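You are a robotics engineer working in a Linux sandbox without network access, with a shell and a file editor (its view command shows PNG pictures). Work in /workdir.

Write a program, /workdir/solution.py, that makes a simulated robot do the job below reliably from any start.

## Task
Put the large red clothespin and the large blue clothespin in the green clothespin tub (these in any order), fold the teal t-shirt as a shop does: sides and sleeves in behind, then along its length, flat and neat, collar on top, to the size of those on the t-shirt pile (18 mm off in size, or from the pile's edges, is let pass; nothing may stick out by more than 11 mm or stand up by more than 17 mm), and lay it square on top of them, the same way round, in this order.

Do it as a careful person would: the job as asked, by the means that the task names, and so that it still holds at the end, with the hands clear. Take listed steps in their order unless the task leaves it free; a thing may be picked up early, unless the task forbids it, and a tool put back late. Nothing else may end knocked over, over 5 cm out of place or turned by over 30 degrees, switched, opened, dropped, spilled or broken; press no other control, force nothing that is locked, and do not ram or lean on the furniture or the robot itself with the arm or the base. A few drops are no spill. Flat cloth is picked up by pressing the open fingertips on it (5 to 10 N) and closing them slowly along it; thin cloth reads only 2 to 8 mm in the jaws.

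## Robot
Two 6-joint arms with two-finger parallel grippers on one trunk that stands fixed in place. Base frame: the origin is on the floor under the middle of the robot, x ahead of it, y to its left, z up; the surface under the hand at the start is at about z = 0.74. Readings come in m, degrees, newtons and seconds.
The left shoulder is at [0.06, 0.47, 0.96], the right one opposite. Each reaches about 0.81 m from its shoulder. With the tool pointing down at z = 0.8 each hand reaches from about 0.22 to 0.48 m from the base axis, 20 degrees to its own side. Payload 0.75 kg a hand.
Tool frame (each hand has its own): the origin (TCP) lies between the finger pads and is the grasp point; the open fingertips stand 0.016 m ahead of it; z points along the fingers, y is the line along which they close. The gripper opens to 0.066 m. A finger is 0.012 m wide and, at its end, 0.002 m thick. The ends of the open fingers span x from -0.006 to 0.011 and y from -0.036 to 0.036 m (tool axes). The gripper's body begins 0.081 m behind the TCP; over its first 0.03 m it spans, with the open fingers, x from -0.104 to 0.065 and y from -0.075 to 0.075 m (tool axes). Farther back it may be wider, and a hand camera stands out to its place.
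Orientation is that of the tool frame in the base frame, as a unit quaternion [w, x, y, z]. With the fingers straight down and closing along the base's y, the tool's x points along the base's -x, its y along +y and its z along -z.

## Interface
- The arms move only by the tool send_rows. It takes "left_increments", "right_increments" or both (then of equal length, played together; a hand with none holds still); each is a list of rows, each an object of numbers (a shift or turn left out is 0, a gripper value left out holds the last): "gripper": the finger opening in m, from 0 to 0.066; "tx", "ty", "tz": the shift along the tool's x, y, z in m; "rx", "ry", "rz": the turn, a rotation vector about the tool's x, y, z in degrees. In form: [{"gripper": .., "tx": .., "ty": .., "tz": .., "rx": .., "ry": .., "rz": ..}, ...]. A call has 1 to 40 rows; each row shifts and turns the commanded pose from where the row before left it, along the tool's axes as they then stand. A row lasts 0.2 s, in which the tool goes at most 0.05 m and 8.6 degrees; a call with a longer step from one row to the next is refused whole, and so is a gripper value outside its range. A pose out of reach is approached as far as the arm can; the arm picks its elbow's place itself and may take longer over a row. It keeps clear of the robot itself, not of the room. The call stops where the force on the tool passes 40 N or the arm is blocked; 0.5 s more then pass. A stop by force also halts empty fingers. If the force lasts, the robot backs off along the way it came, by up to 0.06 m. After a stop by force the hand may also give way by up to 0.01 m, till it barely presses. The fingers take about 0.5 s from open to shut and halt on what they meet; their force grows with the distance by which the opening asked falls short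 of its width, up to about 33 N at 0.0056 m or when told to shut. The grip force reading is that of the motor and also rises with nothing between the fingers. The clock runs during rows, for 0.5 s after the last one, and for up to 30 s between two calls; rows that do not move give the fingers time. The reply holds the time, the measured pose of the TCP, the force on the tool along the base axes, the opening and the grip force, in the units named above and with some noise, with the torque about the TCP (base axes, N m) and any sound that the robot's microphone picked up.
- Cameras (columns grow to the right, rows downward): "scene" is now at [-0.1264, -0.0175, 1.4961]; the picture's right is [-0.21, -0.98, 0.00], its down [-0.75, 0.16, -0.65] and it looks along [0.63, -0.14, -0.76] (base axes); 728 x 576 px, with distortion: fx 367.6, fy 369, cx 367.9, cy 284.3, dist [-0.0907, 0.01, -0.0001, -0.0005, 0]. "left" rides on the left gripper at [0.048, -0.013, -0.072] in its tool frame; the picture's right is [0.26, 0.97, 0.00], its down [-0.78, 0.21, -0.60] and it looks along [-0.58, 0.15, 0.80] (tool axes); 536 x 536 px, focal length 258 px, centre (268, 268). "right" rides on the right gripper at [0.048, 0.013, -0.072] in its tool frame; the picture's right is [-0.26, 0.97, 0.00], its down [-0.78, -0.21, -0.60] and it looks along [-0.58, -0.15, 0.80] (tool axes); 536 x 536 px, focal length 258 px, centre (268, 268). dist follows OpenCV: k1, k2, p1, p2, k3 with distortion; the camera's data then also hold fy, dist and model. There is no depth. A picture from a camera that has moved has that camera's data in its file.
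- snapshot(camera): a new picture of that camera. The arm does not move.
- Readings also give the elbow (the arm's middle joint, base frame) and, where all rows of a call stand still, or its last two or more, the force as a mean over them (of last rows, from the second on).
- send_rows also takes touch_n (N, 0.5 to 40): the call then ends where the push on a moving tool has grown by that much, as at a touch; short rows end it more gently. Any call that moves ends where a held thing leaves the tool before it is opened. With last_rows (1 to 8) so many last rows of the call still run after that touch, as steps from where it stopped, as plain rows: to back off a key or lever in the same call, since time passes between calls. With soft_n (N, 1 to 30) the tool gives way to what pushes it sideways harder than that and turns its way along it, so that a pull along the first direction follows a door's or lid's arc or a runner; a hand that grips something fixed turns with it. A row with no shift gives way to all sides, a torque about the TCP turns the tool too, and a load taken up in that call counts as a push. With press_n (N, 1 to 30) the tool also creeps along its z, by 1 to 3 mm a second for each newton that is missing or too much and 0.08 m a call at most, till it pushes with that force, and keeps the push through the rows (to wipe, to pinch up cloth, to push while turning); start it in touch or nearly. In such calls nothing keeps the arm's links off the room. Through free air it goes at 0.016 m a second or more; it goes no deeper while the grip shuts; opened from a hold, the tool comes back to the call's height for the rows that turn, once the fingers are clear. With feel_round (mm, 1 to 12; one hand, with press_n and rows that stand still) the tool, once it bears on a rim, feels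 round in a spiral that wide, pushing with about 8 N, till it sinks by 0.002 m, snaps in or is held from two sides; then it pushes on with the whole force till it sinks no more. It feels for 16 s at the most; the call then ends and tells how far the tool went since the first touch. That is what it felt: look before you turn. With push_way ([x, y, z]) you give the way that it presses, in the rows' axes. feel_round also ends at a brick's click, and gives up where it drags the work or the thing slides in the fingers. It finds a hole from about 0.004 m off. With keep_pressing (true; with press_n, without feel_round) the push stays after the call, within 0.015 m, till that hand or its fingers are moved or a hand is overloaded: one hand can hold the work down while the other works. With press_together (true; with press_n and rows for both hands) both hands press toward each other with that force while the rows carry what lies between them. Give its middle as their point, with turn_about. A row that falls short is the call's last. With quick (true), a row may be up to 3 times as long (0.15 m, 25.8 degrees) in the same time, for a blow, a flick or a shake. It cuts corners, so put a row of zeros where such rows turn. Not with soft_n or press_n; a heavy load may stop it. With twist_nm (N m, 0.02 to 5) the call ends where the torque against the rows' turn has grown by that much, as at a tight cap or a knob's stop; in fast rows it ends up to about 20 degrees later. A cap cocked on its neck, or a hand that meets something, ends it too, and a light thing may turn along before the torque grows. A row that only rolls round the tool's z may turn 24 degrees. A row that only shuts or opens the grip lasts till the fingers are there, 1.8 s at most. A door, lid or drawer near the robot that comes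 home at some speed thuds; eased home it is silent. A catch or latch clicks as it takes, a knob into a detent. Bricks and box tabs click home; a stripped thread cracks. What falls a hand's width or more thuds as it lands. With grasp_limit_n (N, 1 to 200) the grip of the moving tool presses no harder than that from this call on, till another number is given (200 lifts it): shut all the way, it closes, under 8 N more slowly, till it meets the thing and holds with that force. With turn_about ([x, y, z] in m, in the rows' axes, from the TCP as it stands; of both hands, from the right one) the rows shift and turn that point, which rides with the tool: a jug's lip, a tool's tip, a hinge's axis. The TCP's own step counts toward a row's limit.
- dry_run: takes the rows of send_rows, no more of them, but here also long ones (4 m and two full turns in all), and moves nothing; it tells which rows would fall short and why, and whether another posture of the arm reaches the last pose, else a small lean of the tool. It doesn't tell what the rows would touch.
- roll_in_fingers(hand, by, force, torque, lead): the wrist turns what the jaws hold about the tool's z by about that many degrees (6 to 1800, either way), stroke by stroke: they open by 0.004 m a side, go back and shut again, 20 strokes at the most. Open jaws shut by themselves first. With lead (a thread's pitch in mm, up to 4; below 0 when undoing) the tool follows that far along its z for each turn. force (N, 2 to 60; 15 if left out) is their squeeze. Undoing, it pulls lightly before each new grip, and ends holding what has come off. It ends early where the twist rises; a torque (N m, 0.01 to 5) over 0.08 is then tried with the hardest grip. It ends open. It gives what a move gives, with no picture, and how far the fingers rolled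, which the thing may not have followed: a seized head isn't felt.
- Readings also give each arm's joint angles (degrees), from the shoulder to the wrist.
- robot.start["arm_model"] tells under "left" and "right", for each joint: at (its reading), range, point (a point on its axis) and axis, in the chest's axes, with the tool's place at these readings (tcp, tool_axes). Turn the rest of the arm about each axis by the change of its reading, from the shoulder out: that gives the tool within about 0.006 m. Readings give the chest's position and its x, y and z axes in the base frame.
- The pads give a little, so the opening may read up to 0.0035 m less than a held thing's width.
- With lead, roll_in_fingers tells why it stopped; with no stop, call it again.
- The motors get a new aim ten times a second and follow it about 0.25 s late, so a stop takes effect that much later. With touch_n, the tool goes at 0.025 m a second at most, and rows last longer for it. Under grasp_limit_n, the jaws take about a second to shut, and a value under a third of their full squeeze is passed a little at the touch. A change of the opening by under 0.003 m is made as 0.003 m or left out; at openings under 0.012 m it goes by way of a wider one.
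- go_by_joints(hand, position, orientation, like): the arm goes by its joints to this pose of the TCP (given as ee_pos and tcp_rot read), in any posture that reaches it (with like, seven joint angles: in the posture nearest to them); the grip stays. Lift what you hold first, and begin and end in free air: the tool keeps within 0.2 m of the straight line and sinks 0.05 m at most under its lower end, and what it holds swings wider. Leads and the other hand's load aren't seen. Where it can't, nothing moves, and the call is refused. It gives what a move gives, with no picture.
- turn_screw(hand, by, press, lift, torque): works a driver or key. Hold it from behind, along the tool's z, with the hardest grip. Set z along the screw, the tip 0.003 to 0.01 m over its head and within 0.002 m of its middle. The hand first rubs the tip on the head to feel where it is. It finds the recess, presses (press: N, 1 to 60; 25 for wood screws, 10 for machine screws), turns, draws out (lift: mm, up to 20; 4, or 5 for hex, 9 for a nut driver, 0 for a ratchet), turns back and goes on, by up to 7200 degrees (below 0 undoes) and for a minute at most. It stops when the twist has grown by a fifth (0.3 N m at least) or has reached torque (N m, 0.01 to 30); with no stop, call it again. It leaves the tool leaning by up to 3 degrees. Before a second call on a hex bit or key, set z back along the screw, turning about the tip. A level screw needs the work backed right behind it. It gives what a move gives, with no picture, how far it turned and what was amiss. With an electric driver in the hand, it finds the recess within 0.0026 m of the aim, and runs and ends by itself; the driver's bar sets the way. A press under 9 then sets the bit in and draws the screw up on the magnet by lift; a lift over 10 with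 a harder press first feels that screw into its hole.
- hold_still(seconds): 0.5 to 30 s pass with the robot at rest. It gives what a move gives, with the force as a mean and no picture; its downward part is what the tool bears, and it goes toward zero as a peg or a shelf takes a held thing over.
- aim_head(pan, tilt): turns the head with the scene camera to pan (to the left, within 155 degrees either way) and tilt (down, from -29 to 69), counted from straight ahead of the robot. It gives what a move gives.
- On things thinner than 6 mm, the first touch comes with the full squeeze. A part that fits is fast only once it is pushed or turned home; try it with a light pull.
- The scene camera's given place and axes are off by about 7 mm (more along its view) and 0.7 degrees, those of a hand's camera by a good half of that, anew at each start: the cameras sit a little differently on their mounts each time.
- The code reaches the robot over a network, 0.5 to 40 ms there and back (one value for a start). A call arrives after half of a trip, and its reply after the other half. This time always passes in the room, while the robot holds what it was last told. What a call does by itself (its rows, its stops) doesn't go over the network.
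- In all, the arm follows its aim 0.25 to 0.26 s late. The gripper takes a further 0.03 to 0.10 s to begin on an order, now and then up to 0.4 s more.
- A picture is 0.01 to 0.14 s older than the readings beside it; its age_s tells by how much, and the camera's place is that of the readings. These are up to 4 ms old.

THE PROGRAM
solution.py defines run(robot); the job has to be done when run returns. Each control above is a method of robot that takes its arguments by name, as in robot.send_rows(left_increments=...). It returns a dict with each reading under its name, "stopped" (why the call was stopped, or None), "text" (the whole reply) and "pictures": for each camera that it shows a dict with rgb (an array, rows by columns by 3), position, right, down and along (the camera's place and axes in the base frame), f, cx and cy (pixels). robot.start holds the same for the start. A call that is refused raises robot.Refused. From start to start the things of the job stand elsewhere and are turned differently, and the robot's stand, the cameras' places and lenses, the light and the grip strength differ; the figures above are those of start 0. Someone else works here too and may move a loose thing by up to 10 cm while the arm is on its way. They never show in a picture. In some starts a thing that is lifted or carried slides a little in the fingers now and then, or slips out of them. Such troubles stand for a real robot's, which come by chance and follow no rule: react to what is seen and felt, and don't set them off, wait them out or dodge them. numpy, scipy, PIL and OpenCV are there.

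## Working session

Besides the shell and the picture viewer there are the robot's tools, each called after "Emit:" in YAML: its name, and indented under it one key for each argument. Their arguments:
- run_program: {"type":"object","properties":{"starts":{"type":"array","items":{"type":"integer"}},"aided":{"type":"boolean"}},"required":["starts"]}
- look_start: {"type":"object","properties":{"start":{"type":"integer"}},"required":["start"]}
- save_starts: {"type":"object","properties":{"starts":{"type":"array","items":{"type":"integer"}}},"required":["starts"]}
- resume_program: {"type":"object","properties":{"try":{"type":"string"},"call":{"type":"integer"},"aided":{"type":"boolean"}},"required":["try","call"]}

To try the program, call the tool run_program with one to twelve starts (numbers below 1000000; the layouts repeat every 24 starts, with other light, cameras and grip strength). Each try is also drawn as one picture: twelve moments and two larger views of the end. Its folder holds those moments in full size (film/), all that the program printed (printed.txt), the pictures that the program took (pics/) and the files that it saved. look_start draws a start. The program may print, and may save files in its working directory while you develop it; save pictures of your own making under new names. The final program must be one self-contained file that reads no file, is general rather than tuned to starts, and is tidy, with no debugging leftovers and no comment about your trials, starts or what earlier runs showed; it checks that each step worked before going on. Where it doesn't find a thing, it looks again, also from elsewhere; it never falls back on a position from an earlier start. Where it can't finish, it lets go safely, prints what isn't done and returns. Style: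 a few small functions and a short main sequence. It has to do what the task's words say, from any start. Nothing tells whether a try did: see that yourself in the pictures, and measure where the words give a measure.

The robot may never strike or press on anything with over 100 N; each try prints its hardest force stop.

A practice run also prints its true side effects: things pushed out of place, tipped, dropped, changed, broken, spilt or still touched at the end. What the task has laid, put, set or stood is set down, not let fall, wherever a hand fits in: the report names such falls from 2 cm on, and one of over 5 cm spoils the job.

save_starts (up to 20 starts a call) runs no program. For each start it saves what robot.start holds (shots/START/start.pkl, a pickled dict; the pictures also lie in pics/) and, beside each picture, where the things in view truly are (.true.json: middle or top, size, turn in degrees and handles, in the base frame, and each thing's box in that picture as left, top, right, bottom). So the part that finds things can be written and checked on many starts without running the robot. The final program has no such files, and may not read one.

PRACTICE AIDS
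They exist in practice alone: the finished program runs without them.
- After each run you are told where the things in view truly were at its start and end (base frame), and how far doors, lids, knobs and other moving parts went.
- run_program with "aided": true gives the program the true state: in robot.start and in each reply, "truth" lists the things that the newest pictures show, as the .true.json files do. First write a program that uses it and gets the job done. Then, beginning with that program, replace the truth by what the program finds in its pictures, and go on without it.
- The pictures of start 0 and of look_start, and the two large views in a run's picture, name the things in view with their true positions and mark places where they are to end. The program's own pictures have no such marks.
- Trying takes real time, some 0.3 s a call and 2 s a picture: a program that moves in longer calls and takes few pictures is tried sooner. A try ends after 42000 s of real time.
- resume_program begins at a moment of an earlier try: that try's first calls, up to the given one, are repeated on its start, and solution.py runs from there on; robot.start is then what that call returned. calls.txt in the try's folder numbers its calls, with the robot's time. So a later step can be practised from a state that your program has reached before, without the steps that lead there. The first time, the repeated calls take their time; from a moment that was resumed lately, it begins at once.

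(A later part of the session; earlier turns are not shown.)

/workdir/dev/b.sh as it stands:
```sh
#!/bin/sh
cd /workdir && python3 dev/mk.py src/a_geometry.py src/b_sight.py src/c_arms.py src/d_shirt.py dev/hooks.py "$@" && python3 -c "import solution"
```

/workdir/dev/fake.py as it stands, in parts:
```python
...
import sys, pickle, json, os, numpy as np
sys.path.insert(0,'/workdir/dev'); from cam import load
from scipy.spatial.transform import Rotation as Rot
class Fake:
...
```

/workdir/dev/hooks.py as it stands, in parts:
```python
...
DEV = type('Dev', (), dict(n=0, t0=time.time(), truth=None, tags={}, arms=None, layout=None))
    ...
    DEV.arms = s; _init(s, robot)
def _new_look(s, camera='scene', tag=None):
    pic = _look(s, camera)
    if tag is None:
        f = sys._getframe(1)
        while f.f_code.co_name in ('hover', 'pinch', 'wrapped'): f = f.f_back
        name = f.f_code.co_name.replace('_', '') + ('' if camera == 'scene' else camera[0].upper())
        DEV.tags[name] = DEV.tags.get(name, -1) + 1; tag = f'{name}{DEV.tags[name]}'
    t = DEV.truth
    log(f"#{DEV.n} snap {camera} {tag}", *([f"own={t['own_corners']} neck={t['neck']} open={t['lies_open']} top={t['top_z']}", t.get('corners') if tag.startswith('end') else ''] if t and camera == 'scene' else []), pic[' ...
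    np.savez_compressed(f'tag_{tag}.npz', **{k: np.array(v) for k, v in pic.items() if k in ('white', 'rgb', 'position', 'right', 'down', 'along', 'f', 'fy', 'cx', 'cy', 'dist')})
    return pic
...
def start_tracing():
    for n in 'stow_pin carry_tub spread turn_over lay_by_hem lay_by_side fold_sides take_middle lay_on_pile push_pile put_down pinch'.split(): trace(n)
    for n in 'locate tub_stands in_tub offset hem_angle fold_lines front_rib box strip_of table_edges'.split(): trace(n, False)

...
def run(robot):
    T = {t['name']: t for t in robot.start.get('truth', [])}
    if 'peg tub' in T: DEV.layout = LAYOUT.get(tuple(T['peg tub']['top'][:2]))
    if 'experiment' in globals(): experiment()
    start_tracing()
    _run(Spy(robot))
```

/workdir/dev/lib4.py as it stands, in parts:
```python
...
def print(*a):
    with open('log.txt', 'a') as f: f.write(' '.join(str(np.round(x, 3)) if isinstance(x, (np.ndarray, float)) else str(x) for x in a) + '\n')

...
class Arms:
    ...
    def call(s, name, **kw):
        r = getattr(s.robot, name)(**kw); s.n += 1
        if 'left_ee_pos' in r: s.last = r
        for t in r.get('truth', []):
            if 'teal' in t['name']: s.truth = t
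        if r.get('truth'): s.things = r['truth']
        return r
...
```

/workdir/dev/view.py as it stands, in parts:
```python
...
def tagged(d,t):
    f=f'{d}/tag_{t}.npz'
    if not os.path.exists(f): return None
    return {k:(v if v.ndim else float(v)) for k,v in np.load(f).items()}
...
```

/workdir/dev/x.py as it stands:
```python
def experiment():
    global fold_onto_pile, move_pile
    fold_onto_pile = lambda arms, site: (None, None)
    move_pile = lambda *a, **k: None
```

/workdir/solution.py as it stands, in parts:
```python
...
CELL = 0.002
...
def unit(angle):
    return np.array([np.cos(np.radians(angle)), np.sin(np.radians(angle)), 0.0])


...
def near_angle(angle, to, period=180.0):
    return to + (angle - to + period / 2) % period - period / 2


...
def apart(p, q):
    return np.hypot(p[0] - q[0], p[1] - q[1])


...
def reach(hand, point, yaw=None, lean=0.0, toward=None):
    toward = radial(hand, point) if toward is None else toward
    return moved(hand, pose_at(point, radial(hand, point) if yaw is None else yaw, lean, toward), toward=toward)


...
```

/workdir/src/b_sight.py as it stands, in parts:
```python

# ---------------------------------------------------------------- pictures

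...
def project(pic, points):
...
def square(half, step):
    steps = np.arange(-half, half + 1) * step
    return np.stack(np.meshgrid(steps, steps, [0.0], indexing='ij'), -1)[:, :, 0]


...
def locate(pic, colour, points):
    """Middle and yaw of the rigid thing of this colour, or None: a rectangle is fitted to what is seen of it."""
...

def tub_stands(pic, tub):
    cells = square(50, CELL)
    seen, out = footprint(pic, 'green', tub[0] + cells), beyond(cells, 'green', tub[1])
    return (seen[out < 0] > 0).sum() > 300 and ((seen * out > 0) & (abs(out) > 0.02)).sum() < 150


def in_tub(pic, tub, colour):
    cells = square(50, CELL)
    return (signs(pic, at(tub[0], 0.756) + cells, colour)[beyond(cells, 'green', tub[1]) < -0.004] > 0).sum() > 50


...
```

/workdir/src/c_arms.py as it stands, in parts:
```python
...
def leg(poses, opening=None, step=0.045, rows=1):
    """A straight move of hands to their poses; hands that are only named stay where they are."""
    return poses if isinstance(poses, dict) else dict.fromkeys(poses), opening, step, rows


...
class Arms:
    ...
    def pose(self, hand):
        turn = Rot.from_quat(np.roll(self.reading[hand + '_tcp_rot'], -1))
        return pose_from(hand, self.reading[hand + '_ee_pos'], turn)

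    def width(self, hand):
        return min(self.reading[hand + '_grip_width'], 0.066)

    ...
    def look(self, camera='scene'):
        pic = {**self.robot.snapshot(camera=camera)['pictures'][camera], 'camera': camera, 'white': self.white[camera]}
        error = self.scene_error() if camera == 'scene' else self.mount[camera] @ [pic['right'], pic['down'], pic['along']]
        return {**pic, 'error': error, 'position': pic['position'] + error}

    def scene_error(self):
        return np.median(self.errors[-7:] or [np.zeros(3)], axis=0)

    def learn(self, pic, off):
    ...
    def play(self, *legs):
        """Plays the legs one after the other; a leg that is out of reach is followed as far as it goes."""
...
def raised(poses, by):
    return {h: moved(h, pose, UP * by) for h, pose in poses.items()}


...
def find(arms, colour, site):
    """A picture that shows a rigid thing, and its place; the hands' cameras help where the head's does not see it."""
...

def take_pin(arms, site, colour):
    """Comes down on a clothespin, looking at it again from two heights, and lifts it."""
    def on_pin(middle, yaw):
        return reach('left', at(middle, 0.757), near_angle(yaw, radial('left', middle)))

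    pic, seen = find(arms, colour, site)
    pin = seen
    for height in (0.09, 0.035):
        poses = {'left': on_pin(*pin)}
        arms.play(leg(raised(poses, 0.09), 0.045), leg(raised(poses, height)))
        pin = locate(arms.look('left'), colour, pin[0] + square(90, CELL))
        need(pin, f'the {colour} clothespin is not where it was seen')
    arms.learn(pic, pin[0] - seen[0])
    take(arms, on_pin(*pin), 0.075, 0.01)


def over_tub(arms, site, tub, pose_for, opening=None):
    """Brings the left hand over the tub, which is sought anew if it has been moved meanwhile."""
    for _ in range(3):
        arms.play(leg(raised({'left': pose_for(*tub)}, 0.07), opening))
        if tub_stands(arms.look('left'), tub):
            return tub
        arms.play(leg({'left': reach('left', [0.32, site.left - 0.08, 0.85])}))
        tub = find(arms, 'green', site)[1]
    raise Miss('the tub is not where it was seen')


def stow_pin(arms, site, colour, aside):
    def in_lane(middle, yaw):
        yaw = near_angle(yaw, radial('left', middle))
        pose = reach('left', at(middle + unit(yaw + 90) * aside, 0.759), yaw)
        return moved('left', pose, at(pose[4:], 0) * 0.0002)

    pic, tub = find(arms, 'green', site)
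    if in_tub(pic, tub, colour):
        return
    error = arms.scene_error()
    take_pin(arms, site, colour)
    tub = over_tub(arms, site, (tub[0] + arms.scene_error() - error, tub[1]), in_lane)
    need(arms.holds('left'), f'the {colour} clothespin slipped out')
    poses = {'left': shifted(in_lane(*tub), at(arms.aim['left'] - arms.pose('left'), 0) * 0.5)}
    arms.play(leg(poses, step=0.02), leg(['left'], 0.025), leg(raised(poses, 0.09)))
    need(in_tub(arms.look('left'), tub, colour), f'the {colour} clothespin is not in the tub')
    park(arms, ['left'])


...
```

```bash
cd /workdir; python3 - <<'EOF'
s=open('src/b_sight.py').read()
a=s.index('def tub_stands('); b=s.index('def in_tub(')
s=s[:a]+s[b:]
open('src/b_sight.py','w').write(s)
s=open('src/c_arms.py').read()
s=s.replace('''    """Brings the left hand over the tub, which is sought anew if it has been moved meanwhile."""
    for _ in range(3):
        arms.play(leg(raised({'left': pose_for(*tub)}, 0.07), opening))
        if tub_stands(arms.look('left'), tub):
            return tub
        arms.play(leg({'left': reach('left', [0.32, site.left - 0.08, 0.85])}))
        tub = find(arms, 'green', site)[1]
''','''    """Brings the left hand over the tub and follows it if it has been moved meanwhile."""
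    for _ in range(4):
        arms.play(leg(raised({'left': pose_for(*tub)}, 0.07), opening))
        before, tub = tub, locate(arms.look(), 'green', tub[0] + square(100, CELL))
        if tub is None:
            arms.play(leg({'left': reach('left', [0.32, site.left - 0.08, 0.85])}))
            tub = find(arms, 'green', site)[1]
        elif apart(before[0], tub[0]) < 0.025 and abs(near_angle(before[1] - tub[1], 0)) < 15:
            return tub
''')
s=s.replace('''    error = arms.scene_error()
    take_pin(arms, site, colour)
    tub = over_tub(arms, site, (tub[0] + arms.scene_error() - error, tub[1]), in_lane)
''','''    take_pin(arms, site, colour)
    tub = over_tub(arms, site, tub, in_lane)
''')
s=s.replace("arms.play(leg(poses, step=0.02), leg(['left'], 0.025)","arms.play(leg(raised(poses, 0.06)), leg(poses, step=0.02), leg(['left'], 0.025)")
s=s.replace('''        error = self.scene_error() if camera == 'scene' else self.mount[camera] @ [pic['right'], pic['down'], pic['along']]
        return {**pic, 'error': error, 'position': pic['position'] + error}

    def scene_error(self):
        return np.median(self.errors[-7:] or [np.zeros(3)], axis=0)
''','''        if camera == 'scene':
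            error = np.median(self.errors[-7:] or [np.zeros(3)], axis=0)
        else:
            error = self.mount[camera] @ [pic['right'], pic['down'], pic['along']]
        return {**pic, 'error': error, 'position': pic['position'] + error}
''')
open('src/c_arms.py','w').write(s)
s=open('dev/hooks.py').read()
s=s.replace("'locate tub_stands in_tub","'locate in_tub")
open('dev/hooks.py','w').write(s)
EOF
cat > dev/t.py <<'EOF'
"""Dry run of the shirt stages with made-up pictures: python3 dev/t.py [layout ...]"""
import sys,glob,os; sys.path[:0]=['/workdir','/workdir/dev']
from fake import *
from view import tagged
import solution as S, cv2
os.makedirs('/tmp/dry',exist_ok=True); os.chdir('/tmp/dry'); open('log.txt','w').close()
S.offset=lambda *a: np.zeros(3)
real=lambda t,s=0: tagged(f'/workdir/runs/020_start{s}',t)
base=real('flat')
def synth(poly,pile=None,Y=0):
    p=dict(base); im=np.zeros_like(p['rgb']); im[:]=p['white'].astype(np.uint8)
    if pile is not None:
        q=np.array([pile+S.unit(Y)[:2]*a*0.114+S.unit(Y+90)[:2]*b*0.104 for a,b in ((1,1),(1,-1),(-1,-1),(-1,1))])
        cv2.fillPoly(im,[(S.project(p,np.c_[q,np.full(4,0.78)])*16).astype(np.int32)],(225,115,50),shift=4)
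    uv=S.project(p,np.c_[poly,np.full(len(poly),0.745)]); cv2.fillPoly(im,[(uv*16).astype(np.int32)],(70,150,150),shift=4)
    p['rgb']=im; return p
half=[(0,0.172),(0.26,0.172),(0.255,0.2),(0.36,0.25),(0.415,0.165),(0.447,0.1075),(0.48,0.055),(0.466,0.02)]
sh=np.array(half+[(u,-v) for u,v in half[::-1]])
def place(uv,o,a): return np.array(o)+uv[:,:1]*S.unit(a)[:2]+uv[:,1:]*S.unit(a+90)[:2]
def script():
    strip=lambda: place(np.c_[sh[:,0]-0.238,sh[:,1].clip(-S.HALF_STRIP,S.HALF_STRIP)],[0.39,0.125],S.STRIP_ANGLE)
    pk=np.c_[np.maximum(sh[:,0],0.238)-0.36,np.clip(sh[:,1],-0.1075,0.1075)]
    return dict(layout=[real('heap'),real('lay1'),real('flat'),real('R')], spread=[synth(np.array([[0.38,0.38],[0.33,0.1],[0.36,-0.02],[0.42,0.0],[0.5,-0.02],[0.5,0.1]]))],
      foldontopile=[synth(strip())], seepile=[synth(strip(),[0.48,-0.52],0)]*2+[synth(strip(),[0.385,-0.24],18)]+[synth(place(pk,[0.48,-0.52],0))]*3, init=[real('start')])
class F(Fake):
    def snapshot(s,camera):
        f=sys._getframe(1)
        while f.f_code.co_name in ('call','look','_new_look','wrapped'): f=f.f_back
        q=s.pics.get(f.f_code.co_name.replace('_',''),[]) if camera=='scene' else []
        return {'pictures':{camera:q.pop(0) if q else base}}
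    def send_rows(s,**k):
        k0=k; n=max(len(v) for v in k.values())
        for i in range(n):
            r=Fake.send_rows(s,**{a:v[i:i+1] for a,v in k.items()}); r['t']=round(r['t']-0.5*(i<n-1),1)
            P=[]
            for h in S.HANDS:
                R=Rot.from_quat(np.roll(r[h+'_tcp_rot'],-1)); P.append(r[h+'_ee_pos']+R.apply(BODY))
            d=S.cKDTree(P[0]).query(P[1])[0].min()
            if d<0.02: print('CLOSE',round(d,3),r['t'],np.round(r['left_ee_pos'],3))
        for h in S.HANDS:
            if r[h+'_grip_width']==0.004: r[h+'_grip_width']=0.007
        return r
BODY=np.array([[x,y,z] for x in np.linspace(-0.104,0.065,18) for y in np.linspace(-0.075,0.075,7) for z in (-0.081,-0.111) if abs(y)<0.03 or abs(x)<0.035])
S.stow_pin=S.carry_tub=lambda *a: None
S.find=lambda *a: (None,(np.zeros(3),0))
for N in [int(a) for a in sys.argv[1:]] or [0]:
    R=F(N,{}); 
    if hasattr(S,'experiment'):
        S.DEV.layout=N; S.experiment(); del S.experiment
    R.pics=script(); R.start['pictures']['scene']=base; S.run(R); print(N,R.r['t'])
EOF
dev/b.sh; python3 dev/t.py 0 2>&1 | tail -60; grep -v '^#.*snap' /tmp/dry/log.txt | sed 's/err=.*//' | cut -c1-170
```

```text
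PLATE left [ 0.272 -0.205  0.829]
PLATE left [ 0.262 -0.208  0.821]
PLATE left [ 0.252 -0.211  0.812]
PLATE left [ 0.252 -0.211  0.812]
PLATE left [ 0.252 -0.211  0.812]
PLATE left [ 0.252 -0.211  0.812]
PLATE left [ 0.248 -0.205  0.824]
0 173.6
#2 t=2.9 r=0 l [0.33 0.5  1.  ] [0 0 0] 
#2 t=2.9 r=0 r [ 0.33 -0.5   1.  ] [0 0 0] 
<< table_edges [0.226, 0.514]
#4 t=4.8 r=0 r [ 0.6  -0.6   1.12] [ 0 23 -6] 
#6 t=7.3 r=0 r [ 0.33 -0.5   1.  ] [0 0 0] 
>> stow_pin [{'left': 0.514, 'near': 0.285, 'y': 0.0}, 'red', -0.014]
>> stow_pin [{'left': 0.514, 'near': 0.285, 'y': 0.0}, 'blue', 0.014]
>> carry_tub [{'left': 0.514, 'near': 0.285, 'y': 0.0}, [0.658, 0.43, 0.0]]
<< hem_angle [-24, 0.025]
>> spread [{'left': 0.514, 'near': 0.285, 'y': 0.0}, 'pic', '[..]']
>> pinch ['pic', {'left': [0.514, -0.043, 0.0]}, {'left': -23.541}]
#8 t=11.0 r=1 l [ 0.507 -0.04   0.783] [-24  33 -14] 
<< offset [0.0, 0.0, 0.0]
#10 t=12.9 r=1 l [ 0.507 -0.04   0.749] [-24  33 -14] 
<< pinch {'left': [0.514, -0.043, 0.0]}
#11 t=19.8 r=1 l [0.38 0.38 0.86] [-24  19  -5] 
>> pinch ['pic', {'right': [0.365, -0.003, 0.0]}]
#13 t=23.1 r=1 r [ 0.367 -0.001  0.78 ] [57  0  0] 
<< offset [0.0, 0.0, 0.0]
#15 t=25.0 r=1 r [ 0.367 -0.001  0.746] [57  0  0] 
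<< pinch {'right': [0.365, -0.003, 0.0]}
#16 t=33.1 r=1 l [0.278 0.191 0.768] [-21   0   0] 
#16 t=33.1 r=1 r [ 0.292 -0.191  0.768] [59  0  0] 
#17 t=34.0 r=1 l [0.278 0.191 0.771] [-21   0   0] 
#17 t=34.0 r=1 r [ 0.292 -0.191  0.771] [59  0  0] 
#18 t=36.5 r=1 l [0.33 0.5  1.  ] [0 0 0] 
#18 t=36.5 r=1 r [ 0.33 -0.5   1.  ] [0 0 0] 
<< hem_angle [-168, 0.003]
>> lay_by_hem [{'left': 0.514, 'near': 0.285, 'y': 0.0}, 'pic', '[..]', -168]
>> pinch ['pic', {'left': [0.564, 0.239, 0.0], 'right': [0.624, -0.062, 0.0]}]
#20 t=40.0 r=1 l [0.566 0.238 0.78 ] [-25   0   0] 
#20 t=40.0 r=1 r [ 0.618 -0.066  0.783] [36 28 21] 
<< offset [0.0, 0.0, 0.0]
<< offset [0.0, 0.0, 0.0]
#23 t=41.9 r=1 l [0.566 0.238 0.746] [-25   0   0] 
#23 t=41.9 r=1 r [ 0.618 -0.066  0.749] [36 28 21] 
<< pinch {'left': [0.564, 0.239, 0.0], 'right': [0.624, -0.062, 0.0]}
#24 t=49.8 r=1 l [0.675 0.153 0.765] [-27  28 -15] 
#24 t=49.8 r=1 r [ 0.675 -0.153  0.765] [27 28 15] 
#25 t=50.7 r=1 l [0.675 0.153 0.768] [-27  28 -15] 
#25 t=50.7 r=1 r [ 0.675 -0.153  0.768] [27 28 15] 
#26 t=54.0 r=1 l [0.33 0.5  1.  ] [0 0 0] 
#26 t=54.0 r=1 r [ 0.33 -0.5   1.  ] [0 0 0] 
<< hem_angle [-177, 0.003]
>> lay_by_side [{'left': 0.514, 'near': 0.285, 'y': 0.0}, 'pic', '[..]', -177, -1]
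>> pinch ['pic', {'left': [0.654, 0.144, 0.0], 'right': [0.288, 0.14, 0.0]}]
#28 t=57.9 r=1 l [0.649 0.146 0.783] [-29  25 -13] 
#28 t=57.9 r=1 r [0.287 0.137 0.783] [70  7 18] 
<< offset [0.0, 0.0, 0.0]
<< offset [0.0, 0.0, 0.0]
#31 t=59.8 r=1 l [0.649 0.146 0.749] [-29  25 -13] 
#31 t=59.8 r=1 r [0.287 0.137 0.749] [70  7 18] 
<< pinch {'left': [0.654, 0.144, 0.0], 'right': [0.288, 0.14, 0.0]}
#32 t=68.3 r=1 l [0.319 0.183 0.79 ] [17  0  0] 
#32 t=68.3 r=1 r [ 0.331 -0.183  0.79 ] [115   0   0] 
#33 t=69.2 r=1 l [0.279 0.183 0.768] [17  0  0] 
#33 t=69.2 r=1 r [ 0.291 -0.183  0.768] [115   0   0] 
#34 t=70.1 r=1 l [0.279 0.183 0.771] [17  0  0] 
#34 t=70.1 r=1 r [ 0.291 -0.183  0.771] [115   0   0] 
#35 t=74.0 r=1 l [0.33 0.5  1.  ] [0 0 0] 
#35 t=74.0 r=1 r [ 0.33 -0.5   1.  ] [0 0 0] 
<< hem_angle [-87, 0.004]
<< fold_lines [[0.416, 0.232, 0.0], -86.442, [0.442, -0.245, 0.0]]
<< front_rib 0.081
>> fold_sides [{'left': 0.514, 'near': 0.285, 'y': 0.0}, 'pic']
<< hem_angle [-87, 0.004]
<< fold_lines [[0.416, 0.232, 0.0], -86.442, [0.442, -0.245, 0.0]]
>> pinch ['pic', {'left': [0.501, 0.222, 0.0], 'right': [0.531, -0.211, 0.0]}, {'left': -86.442, 'right': 93.558}, 0.003]
#37 t=77.3 r=1 l [0.501 0.22  0.78 ] [-86   0   0] 
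#37 t=77.3 r=1 r [ 0.531 -0.209  0.78 ] [94  0  0] 
<< offset [0.0, 0.0, 0.0]
<< offset [0.0, 0.0, 0.0]
#40 t=79.2 r=2 l [0.501 0.22  0.746] [-86   0   0] 
#40 t=79.2 r=2 r [ 0.531 -0.209  0.746] [94  0  0] 
<< pinch {'left': [0.501, 0.222, 0.0], 'right': [0.531, -0.211, 0.0]}
#41 t=87.7 r=2 l [0.346 0.349 0.831] [-80   0   0] 
#41 t=87.7 r=2 r [ 0.43  -0.092  0.831] [100   0   0] 
#42 t=89.4 r=2 l [0.433 0.364 0.768] [-80   0   0] 
#42 t=89.4 r=2 r [ 0.518 -0.076  0.768] [100   4   3] 
#43 t=90.3 r=2 l [0.433 0.364 0.771] [-80   0   0] 
#43 t=90.3 r=2 r [ 0.518 -0.076  0.771] [100   4   3] 
#44 t=93.8 r=2 l [0.33 0.5  1.  ] [0 0 0] 
#44 t=93.8 r=2 r [ 0.33 -0.5   1.  ] [0 0 0] 
<< strip_of ['[..]', -80.301, [0.387, 0.13, 0.0]]
#46 t=95.7 r=2 r [ 0.6  -0.6   1.12] [ 0 23 -6] 
<< box [[0.478, -0.519, 0.0], 0.0]
>> push_pile [[[0.478, -0.519, 0.0], 0.0], [[0.385, -0.244, 0.0], 18], 15]
#48 t=104.2 r=2 r [ 0.453 -0.365  0.76 ] [107  -4  14] 
#49 t=105.9 r=2 r [ 0.456 -0.375  0.878] [108  -5  14] 
#50 t=109.2 r=2 r [ 0.6  -0.6   1.12] [ 0 23 -6] 
<< box [[0.384, -0.24, 0.0], 17.969]
>> take_middle ['pic']
<< strip_of ['[..]', -80.301, [0.387, 0.13, 0.0]]
#52 t=113.9 r=2 r [0.314 0.116 0.785] [14 22  9] 
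<< offset [0.0, 0.0, 0.0]
#54 t=116.0 r=2 r [0.329 0.119 0.749] [20 27 10] 
#55 t=117.1 r=2 r [0.324 0.119 0.764] [ 8 49 11] 
#56 t=122.4 r=2 l [0.46  0.142 0.782] [-170  -14   -2] 
<< offset [0.0, 0.0, 0.0]
#58 t=124.3 r=2 l [0.443 0.14  0.748] [-170  -14   -2] 
<< take_middle -80.301
>> lay_on_pile [-80.301, [[0.384, -0.24, 0.0], 17.969]]
#59 t=131.2 r=2 l [ 0.486 -0.13   1.062] [-71  28 -59] 
#59 t=131.2 r=2 r [ 0.532 -0.265  1.066] [108 -14  43] 
#60 t=135.5 r=2 l [ 0.252 -0.211  0.812] [-77  23 -33] 
#60 t=135.5 r=2 r [ 0.292 -0.339  0.813] [112   6  31] 
#61 t=137.2 r=2 l [ 0.239 -0.193  0.846] [-77  23 -33] 
#61 t=137.2 r=2 r [ 0.288 -0.357  0.85 ] [112   6  31] 
#62 t=141.3 r=2 l [0.33 0.5  1.  ] [0 0 0] 
#62 t=141.3 r=2 r [ 0.33 -0.5   1.  ] [0 0 0] 
>> push_pile [[[0.384, -0.24, 0.0], 17.969], [[0.478, -0.519, 0.0], 0.0], 22]
#63 t=149.8 r=2 r [ 0.469 -0.383  0.761] [-90   0 -22] 
#64 t=151.1 r=2 r [ 0.469 -0.37   0.879] [-90   0 -22] 
#65 t=154.0 r=2 r [ 0.6  -0.6   1.12] [ 0 23 -6] 
<< box [[0.44, -0.486, 0.0], 0.0]
>> push_pile [[[0.44, -0.486, 0.0], 0.0], [[0.478, -0.519, 0.0], 0.0], 22]
#67 t=160.9 r=2 r [ 0.418 -0.37   0.879] [-90   0 -22] 
#68 t=163.8 r=2 r [ 0.6  -0.6   1.12] [ 0 23 -6] 
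<< box [[0.44, -0.486, 0.0], 0.0]
>> push_pile [[[0.44, -0.486, 0.0], 0.0], [[0.478, -0.519, 0.0], 0.0], 22]
#70 t=170.7 r=2 r [ 0.418 -0.37   0.879] [-90   0 -22] 
#71 t=173.6 r=2 r [ 0.6  -0.6   1.12] [ 0 23 -6] 
<< box [[0.44, -0.486, 0.0], 0.0]
>> carry_tub [{'left': 0.514, 'near': 0.285, 'y': 0.0}, [0.0, 0.0, 0.0]]
```

```bash
cd /workdir && cat src/a_geometry.py src/b_sight.py
```

```text
"""Puts the clothespins in their tub, then spreads the t-shirt, folds it and lays it on the pile.

A pose is [x, y, z, yaw, lean along x, lean along y], in m and degrees; with no lean the fingers point down.
A shirt's frame has its origin in the middle of the hem, u toward the collar and v across.
"""
import re
from contextlib import suppress

import cv2
import numpy as np
from scipy.spatial import cKDTree
from scipy.spatial.transform import Rotation as Rot

TABLE, PILE_TOP = 0.74, 0.781
BODY_WIDTH, SHIRT_LENGTH = 0.345, 0.485
PILE_LENGTH, PILE_WIDTH = 0.244, 0.215
# The shirt with its sides folded in: half its width, its direction, and how far in from its edges it is held.
HALF_STRIP, STRIP_ANGLE, INSET, BITE = 0.095, -80, 0.042, 0.062
HANDS = ('left', 'right')
SIDE = {'left': 1, 'right': -1}
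OTHER = {'left': 'right', 'right': 'left'}
SHOULDER = {h: np.array([0.06, 0.47 * s, 0.96]) for h, s in SIDE.items()}
DOWN = Rot.from_matrix(np.diag([-1.0, 1.0, -1.0]))
UP = np.array([0.0, 0.0, 1.0])
FINGERTIPS = np.array([0.002, 0.0, 0.016])
# Lowest hue, highest hue and least saturation.
COLOURS = {'red': (-15, 12, 0.3), 'orange': (14, 27, 0.42), 'green': (110, 155, 0.33),
           'teal': (162, 203, 0.22), 'blue': (212, 240, 0.33)}
# Length, width, foot and top of the rigid things, by their colour.
THINGS = {'red': (0.084, 0.018, 0.745, 0.753), 'blue': (0.084, 0.018, 0.745, 0.753),
          'green': (0.124, 0.094, 0.744, 0.778)}
CELL = 0.002
GRID = np.stack(np.meshgrid(np.arange(0.1, 1.0, CELL), np.arange(-1.0, 0.75, CELL), [0.0], indexing='ij'), -1)[:, :, 0]


class Miss(Exception):
    """A step did not work."""


def need(condition, what):
    if not condition:
        raise Miss(what)


# ---------------------------------------------------------------- geometry

def unit(angle):
    return np.array([np.cos(np.radians(angle)), np.sin(np.radians(angle)), 0.0])


def heading(vector):
    return np.degrees(np.arctan2(vector[1], vector[0]))


def near_angle(angle, to, period=180.0):
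    return to + (angle - to + period / 2) % period - period / 2


def at(point, z):
    return np.array([point[0], point[1], z], float)


def apart(p, q):
    return np.hypot(p[0] - q[0], p[1] - q[1])


def radial(hand, point):
    return heading(at(point, 0) - SHOULDER[hand])


def rot(pose):
    return Rot.from_rotvec([pose[5], -pose[4], 0], degrees=True) * Rot.from_euler('z', pose[3], degrees=True) * DOWN


def pose_at(point, yaw, lean=0.0, toward=0.0):
    return np.array([*point, yaw, *(lean * unit(toward))[:2]], float)


def pose_from(hand, point, turn):
    z = turn.apply(UP)
    pose = pose_at(point, 0, np.degrees(np.arccos(np.clip(-z[2], -1, 1))), heading(z))
    pose[3] = near_angle(-np.degrees((rot(pose).inv() * turn).as_rotvec()[2]), radial(hand, point), 360)
    return pose


def shifted(pose, by):
    return pose + np.array([*by, 0, 0, 0])


def tips(pose):
    return pose[:3] + rot(pose).apply(FINGERTIPS)


def tips_over(pose, point):
    return shifted(pose, at(point, 0) - at(tips(pose), 0))


def landed(pose, opening, z):
    """The pose at the height at which its lowest fingertip is at z."""
    corners = rot(pose).apply([[x, y * opening / 2, 0.016] for x in (-0.006, 0.011) for y in (-1, 1)])
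    return shifted(pose, UP * (z - corners[:, 2].min() - pose[2]))


def strain(hand, pose):
    """Above zero where the wrist is out of reach or the upper arm would lie too low."""
    wrist = pose[:3] - rot(pose).apply(UP * 0.2) - SHOULDER[hand]
    far = np.linalg.norm(wrist)
    upper_arm = np.arcsin(wrist[2] / far) + np.arccos(min((far ** 2 + 0.0035) / (0.6116 * far), 1))
    return max(far - 0.588, (np.radians(11) - upper_arm) * 0.05)


def moved(hand, pose, by=(0, 0, 0), toward=None):
    """The shifted pose, leaning as much more as its reach takes."""
    pose = shifted(pose, by)
    degree = pose_at([0, 0, 0], 0, 1, radial(hand, pose) if toward is None else toward)
    while strain(hand, pose) > max(0, strain(hand, pose + degree)):
        pose = pose + degree
    return pose


def reach(hand, point, yaw=None, lean=0.0, toward=None):
    toward = radial(hand, point) if toward is None else toward
    return moved(hand, pose_at(point, radial(hand, point) if yaw is None else yaw, lean, toward), toward=toward)


def pair(middle, span, angle, z, yaws=None, lean=0):
    """Both hands on a level line that points from the right one to the left one at this angle."""
    return {h: reach(h, at(at(middle, 0) + unit(angle) * s * span / 2, z), yaws and yaws[h], lean)
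            for h, s in SIDE.items()}


def straddling(hand, point, angle, out, pitch, cost):
    """The fingertips on a point, closing along angle and leaning out and back, as nearly as the wrist allows."""
    give = np.stack(np.meshgrid(np.arange(-30, 73, 3), np.arange(-39, 55, 3), np.arange(-20, 21, 5)), -1).reshape(-1, 3)
    tries = give[np.argsort(np.linalg.norm(give * cost, axis=1))] + [out, pitch, angle]
    yaw = -90 * SIDE[hand]
    for some in np.split(tries, [30, 600]):
        turns = Rot.from_euler('xyz', some * [-SIDE[hand], -1, 1], degrees=True) * rot(pose_at(point, yaw))
        wrist = point - turns.apply(UP * 0.216) - SHOULDER[hand]
        far, way = np.linalg.norm(wrist, axis=1), np.arctan2(wrist[:, 1], wrist[:, 0])
        slope = np.arcsin(wrist[:, 2] / far) - np.arccos(np.minimum((far ** 2 - 0.0035) / (0.6 * far), 1))
        forearm = Rot.from_euler('ZY', np.c_[way, -np.pi / 2 - slope]) * DOWN
        roll, bend, twist = (forearm.inv() * turns).as_euler('ZYZ', degrees=True).T
        fits = (far < 0.588) & (turns.apply(UP)[:, 2] < -0.1) & (abs(roll) < 105)
        fits &= (bend * np.cos(np.radians(roll)) > 12) | (bend > 42)
        fits &= abs(near_angle(-twist, angle + yaw - np.degrees(way), 360)) < 166
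        for i in np.flatnonzero(fits):
            pose = pose_from(hand, point - turns[i].apply(FINGERTIPS), turns[i])
            if strain(hand, pose) <= 0:
                return pose
    return reach(hand, point, angle + yaw)


# ---------------------------------------------------------------- pictures

def white_of(rgb):
    least = rgb.min(2)
    return np.median(rgb[least >= np.percentile(least, 95)], axis=0).astype(np.float32)


def project(pic, points):
    rays = np.asarray(points, float) - pic['position']
    depth = np.maximum(rays @ pic['along'], 1e-3)
    x, y = rays @ pic['right'] / depth, rays @ pic['down'] / depth
    k1, k2, p1, p2, k3 = pic.get('dist', np.zeros(5))
    r2 = np.minimum(x * x + y * y, 4.0)
    gain = 1 + r2 * (k1 + r2 * (k2 + r2 * k3))
    x, y = x * gain + 2 * p1 * x * y + p2 * (r2 + 2 * x * x), y * gain + 2 * p2 * x * y + p1 * (r2 + 2 * y * y)
    return np.stack([pic['cx'] + pic['f'] * x, pic['cy'] + pic.get('fy', pic['f']) * y], -1)


def view_of(pic, points):
    """The white-balanced colours that the picture shows at a grid of points."""
    pixels = project(pic, points).astype(np.float32)
    return cv2.remap(pic['rgb'].astype(np.float32) / pic['white'], pixels[..., 0], pixels[..., 1], cv2.INTER_LINEAR)


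def square(half, step):
    steps = np.arange(-half, half + 1) * step
    return np.stack(np.meshgrid(steps, steps, [0.0], indexing='ij'), -1)[:, :, 0]


def signs(pic, points, colour):
    """1 where the points have this colour, -1 where they show the bare table and 0 where something else is seen."""
    low, high, least = COLOURS[colour]
    hue, sat, val = cv2.split(cv2.cvtColor(cv2.GaussianBlur(view_of(pic, points), (0, 0), 0.8), cv2.COLOR_RGB2HSV))
    coloured = ((hue - low) % 360 < high - low) & (sat > least) & (val > 0.08)
    return np.where(coloured, 1, -1 * ((val > 0.3) & (sat <= least))).astype(np.float32)


def table_edges(pic):
    """The x of the table's front edge and the y of its left edge."""
    view = view_of(pic, GRID + UP * TABLE)
    white = (view.min(2) > 0.6) & (view.min(2) > 0.8 * view.max(2))
    front = np.argmax(white[:, abs(GRID[0, :, 1] + 0.1) < 0.4].mean(1) > 0.3)
    left = np.flatnonzero(white[front + 10:front + 200].mean(0) > 0.3).max(initial=0)
    return GRID[front, 0, 0], GRID[0, left, 1]


def footprint(pic, colour, points):
    """The signs of a rigid thing's colour, with its gaps filled and its height taken out."""
    _, width, *heights = THINGS[colour]
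    brush = cv2.getStructuringElement(cv2.MORPH_ELLIPSE, (2 * int(width / 4 / CELL) + 1,) * 2)
    layers = [signs(pic, points + UP * z, colour) for z in heights]
    return np.minimum(*(np.where(cv2.morphologyEx(layer.clip(0), cv2.MORPH_CLOSE, brush), 1, layer) for layer in layers))


def beyond(cells, colour, yaw):
    """How far the cells lie outside a rigid thing that stands in their middle."""
    length, width = THINGS[colour][:2]
    return np.maximum(abs(cells @ unit(yaw)) - length / 2, abs(cells @ unit(yaw + 90)) - width / 2)


def locate(pic, colour, points):
    """Middle and yaw of the rigid thing of this colour, or None: a rectangle is fitted to what is seen of it."""
    seen = footprint(pic, colour, points)

    def fit(yaw):
        out = beyond(square(45, CELL), colour, yaw)
        inside, around = (np.float32(band / band.sum()) for band in (abs(out + 0.006) < 0.006, abs(out - 0.006) < 0.006))
        score = cv2.filter2D(seen, -1, inside - around) * (cv2.filter2D(seen.clip(0), -1, inside) > 0.3)
        return score.max() / 2, yaw, score.argmax()

    rough = max(map(fit, range(-90, 90, 12)))[1]
    score, yaw, cell = max(map(fit, range(rough - 8, rough + 9, 2)))
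    return (points.reshape(-1, 3)[cell], yaw) if score > 0.4 else None


def in_tub(pic, tub, colour):
    cells = square(50, CELL)
    return (signs(pic, at(tub[0], 0.756) + cells, colour)[beyond(cells, 'green', tub[1]) < -0.004] > 0).sum() > 50


def offset(scene, close, point, colour):
    """How far from its place in the scene picture a hand's camera finds what lies round this point."""
    wide, narrow = signs(scene, point + square(65, 0.001), colour), signs(close, point + square(40, 0.001), colour)
    weight = np.exp(-(square(40, 1) ** 2).sum(2) / 1250).astype(np.float32)
    score = cv2.matchTemplate(cv2.GaussianBlur(wide, (0, 0), 2), narrow * weight, cv2.TM_CCORR)
    score /= (abs(narrow) * weight).sum() + 1
    best = (score - 1e-4 * (square(25, 1) ** 2).sum(2)).argmax()
    return -square(25, 0.001).reshape(-1, 3)[best] * (score.flat[best] > 0.7)


def mount_error(pic, pose, opening):
    """How far a hand's camera sits from its given place, told from where it sees the open fingertips."""
    rgb = cv2.GaussianBlur(pic['rgb'].astype(np.float32), (0, 0), 1.0) / white_of(pic['rgb'])
    dark = ((rgb.max(2) < 0.36) & (np.ptp(rgb, axis=2) < 0.06)).astype(np.uint8)
    labels = cv2.connectedComponents(cv2.morphologyEx(dark, cv2.MORPH_OPEN, np.ones((3, 3))))[1]
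    rows, columns = np.nonzero(np.isin(labels, labels[400][labels[400] > 0]))
    if not len(rows):
        return np.zeros(3)
    terms, shifts = [], []
    for side in (-1, 1):
        end = pose[:3] + rot(pose).apply([0.0066, side * (opening / 2 + 0.0011), 0.016])
        pixel = project(pic, end)
        score = np.where(np.hypot(columns - pixel[0], rows - pixel[1]) < 35, -rows - side * 0.6 * columns, -1e4)
        apex = score > score.max() - 1.5
        terms += [[-pic['f'], 0, pixel[0] - pic['cx']], [0, -pic['f'], pixel[1] - pic['cy']]]
        shifts += list(([columns[apex].mean(), rows[apex].mean()] - pixel) * ((end - pic['position']) @ pic['along']))
    error, misfit = np.linalg.lstsq(terms, shifts, rcond=None)[:2]
    return error if misfit[0] < 0.16 else np.zeros(3)


# ---------------------------------------------------------------- the shirt's outline

def cloth(pic, z=TABLE + 0.004, colour='teal', points=GRID):
    """The outline of the largest cloth of this colour, taken to lie at this height."""
    mask = (signs(pic, points + UP * z, colour) > 0).astype(np.uint8)
    line = max(cv2.findContours(mask, cv2.RETR_EXTERNAL, cv2.CHAIN_APPROX_NONE)[0], key=cv2.contourArea, default=[])
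    need(len(line) > 100, f'the {colour} t-shirt is not seen')
    return points[line[:, 0, 1], line[:, 0, 0]]


def box(outline):
    """Middle and yaw of the rectangle round a folded shirt whose collar points away from the robot."""
    middle, _, angle = cv2.minAreaRect(outline[:, :2].astype(np.float32))
    return at(middle, 0), near_angle(angle, 0, 90)


def tip(outline, angle, depth=0.01):
    along = outline @ unit(angle)
    return outline[along > along.max() - depth].mean(0)


def inward(point, outline, by):
    way = outline.mean(0) - point
    return point + way / np.linalg.norm(way) * by


def ends(outline, origin, angle, aside):
    """Where a line along this angle, so far to the left of the origin, enters and leaves the outline."""
    off = abs((outline - origin) @ unit(angle + 90) - aside)
    along = (outline[off < off.min() + 0.005] - origin) @ unit(angle)
    return along.min(), along.max()


def hem_angle(outline):
    """The direction from hem to collar and how badly the outline's end there fits an open hem."""
    tree = cKDTree(outline)
    shape = np.array([(0, v) for v in np.linspace(-1, 1, 11)] + [(u, v) for u in np.linspace(0.03, 0.15, 5) for v in (-1, 1)])

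    def misfit(angle):
        u, v = unit(angle), unit(angle + 90)
        start = np.percentile(outline @ u, 5)
        across = outline[outline @ u < start + 0.1] @ v
        origin = u * start + v * (across.max() + across.min()) / 2
        return tree.query(origin + shape[:, :1] * u + shape[:, 1:] * v * 0.168)[0].mean()

    angle = min(range(-270, 90, 3), key=misfit)
    return angle, misfit(angle)


def side_line(outline, angle, side, low=0.04, high=0.19):
    """The hem end and the direction of the shirt's left (1) or right (-1) edge, as seen from the hem."""
    for _ in range(3):
        u, v = outline @ unit(angle), outline @ unit(angle + 90)
        start = np.percentile(u, 6)
        band = (u > start + low) & (u < start + high)
        need(band.any(), 'the t-shirt has no straight edge')
        band &= side * (v - (v[band].max() + v[band].min()) / 2) > 0
        angle += np.degrees(np.polyfit(u[band], v[band], 1)[0])
    return unit(angle) * np.percentile(outline @ unit(angle), 6) + unit(angle + 90) * np.median(outline[band] @ unit(angle + 90)), angle


def collar(outline, origin, angle):
    """The middle between the collar's two points, or None where they do not stand out."""
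    u, v = (outline - origin) @ unit(angle), (outline - origin) @ unit(angle + 90)
    sides = [outline[(s * v > 0.025) & (s * v < 0.085) & (u > SHIRT_LENGTH - 0.03)] for s in (1, -1)]
    if not all(map(len, sides)):
        return None
    a, b = (tip(side, angle, 0.003) for side in sides)
    middle = (a + b) / 2
    notch = (middle - origin) @ unit(angle) - ends(outline, origin, angle, (middle - origin) @ unit(angle + 90))[1]
    return middle if 0.085 < apart(a, b) < 0.13 and notch > 0.007 and abs((a - b) @ unit(angle)) < 0.025 else None


def front_rib(pic, neck, angle):
    """How much darker than the chest the arc is on which the collar's rib lies on the front."""
    arc = np.radians(np.linspace(-55, 55, 23))[:, None]
    radii = np.r_[np.linspace(-0.013, -0.003, 6), np.linspace(0.004, 0.018, 6)]

    def contrast(depth, aside):
        u, v = -(depth + radii) * np.cos(arc), aside + (0.064 + radii) * np.sin(arc)
        grey = view_of(pic, at(neck, TABLE + 0.005) + u[..., None] * unit(angle) + v[..., None] * unit(angle + 90))[..., 1]
        return np.median(1 - grey[:, :6].mean(1) / grey[:, 6:].mean(1))

    return max(contrast(depth, aside) for depth in np.arange(0.066, 0.086, 0.003) for aside in (-0.005, 0, 0.005))
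```

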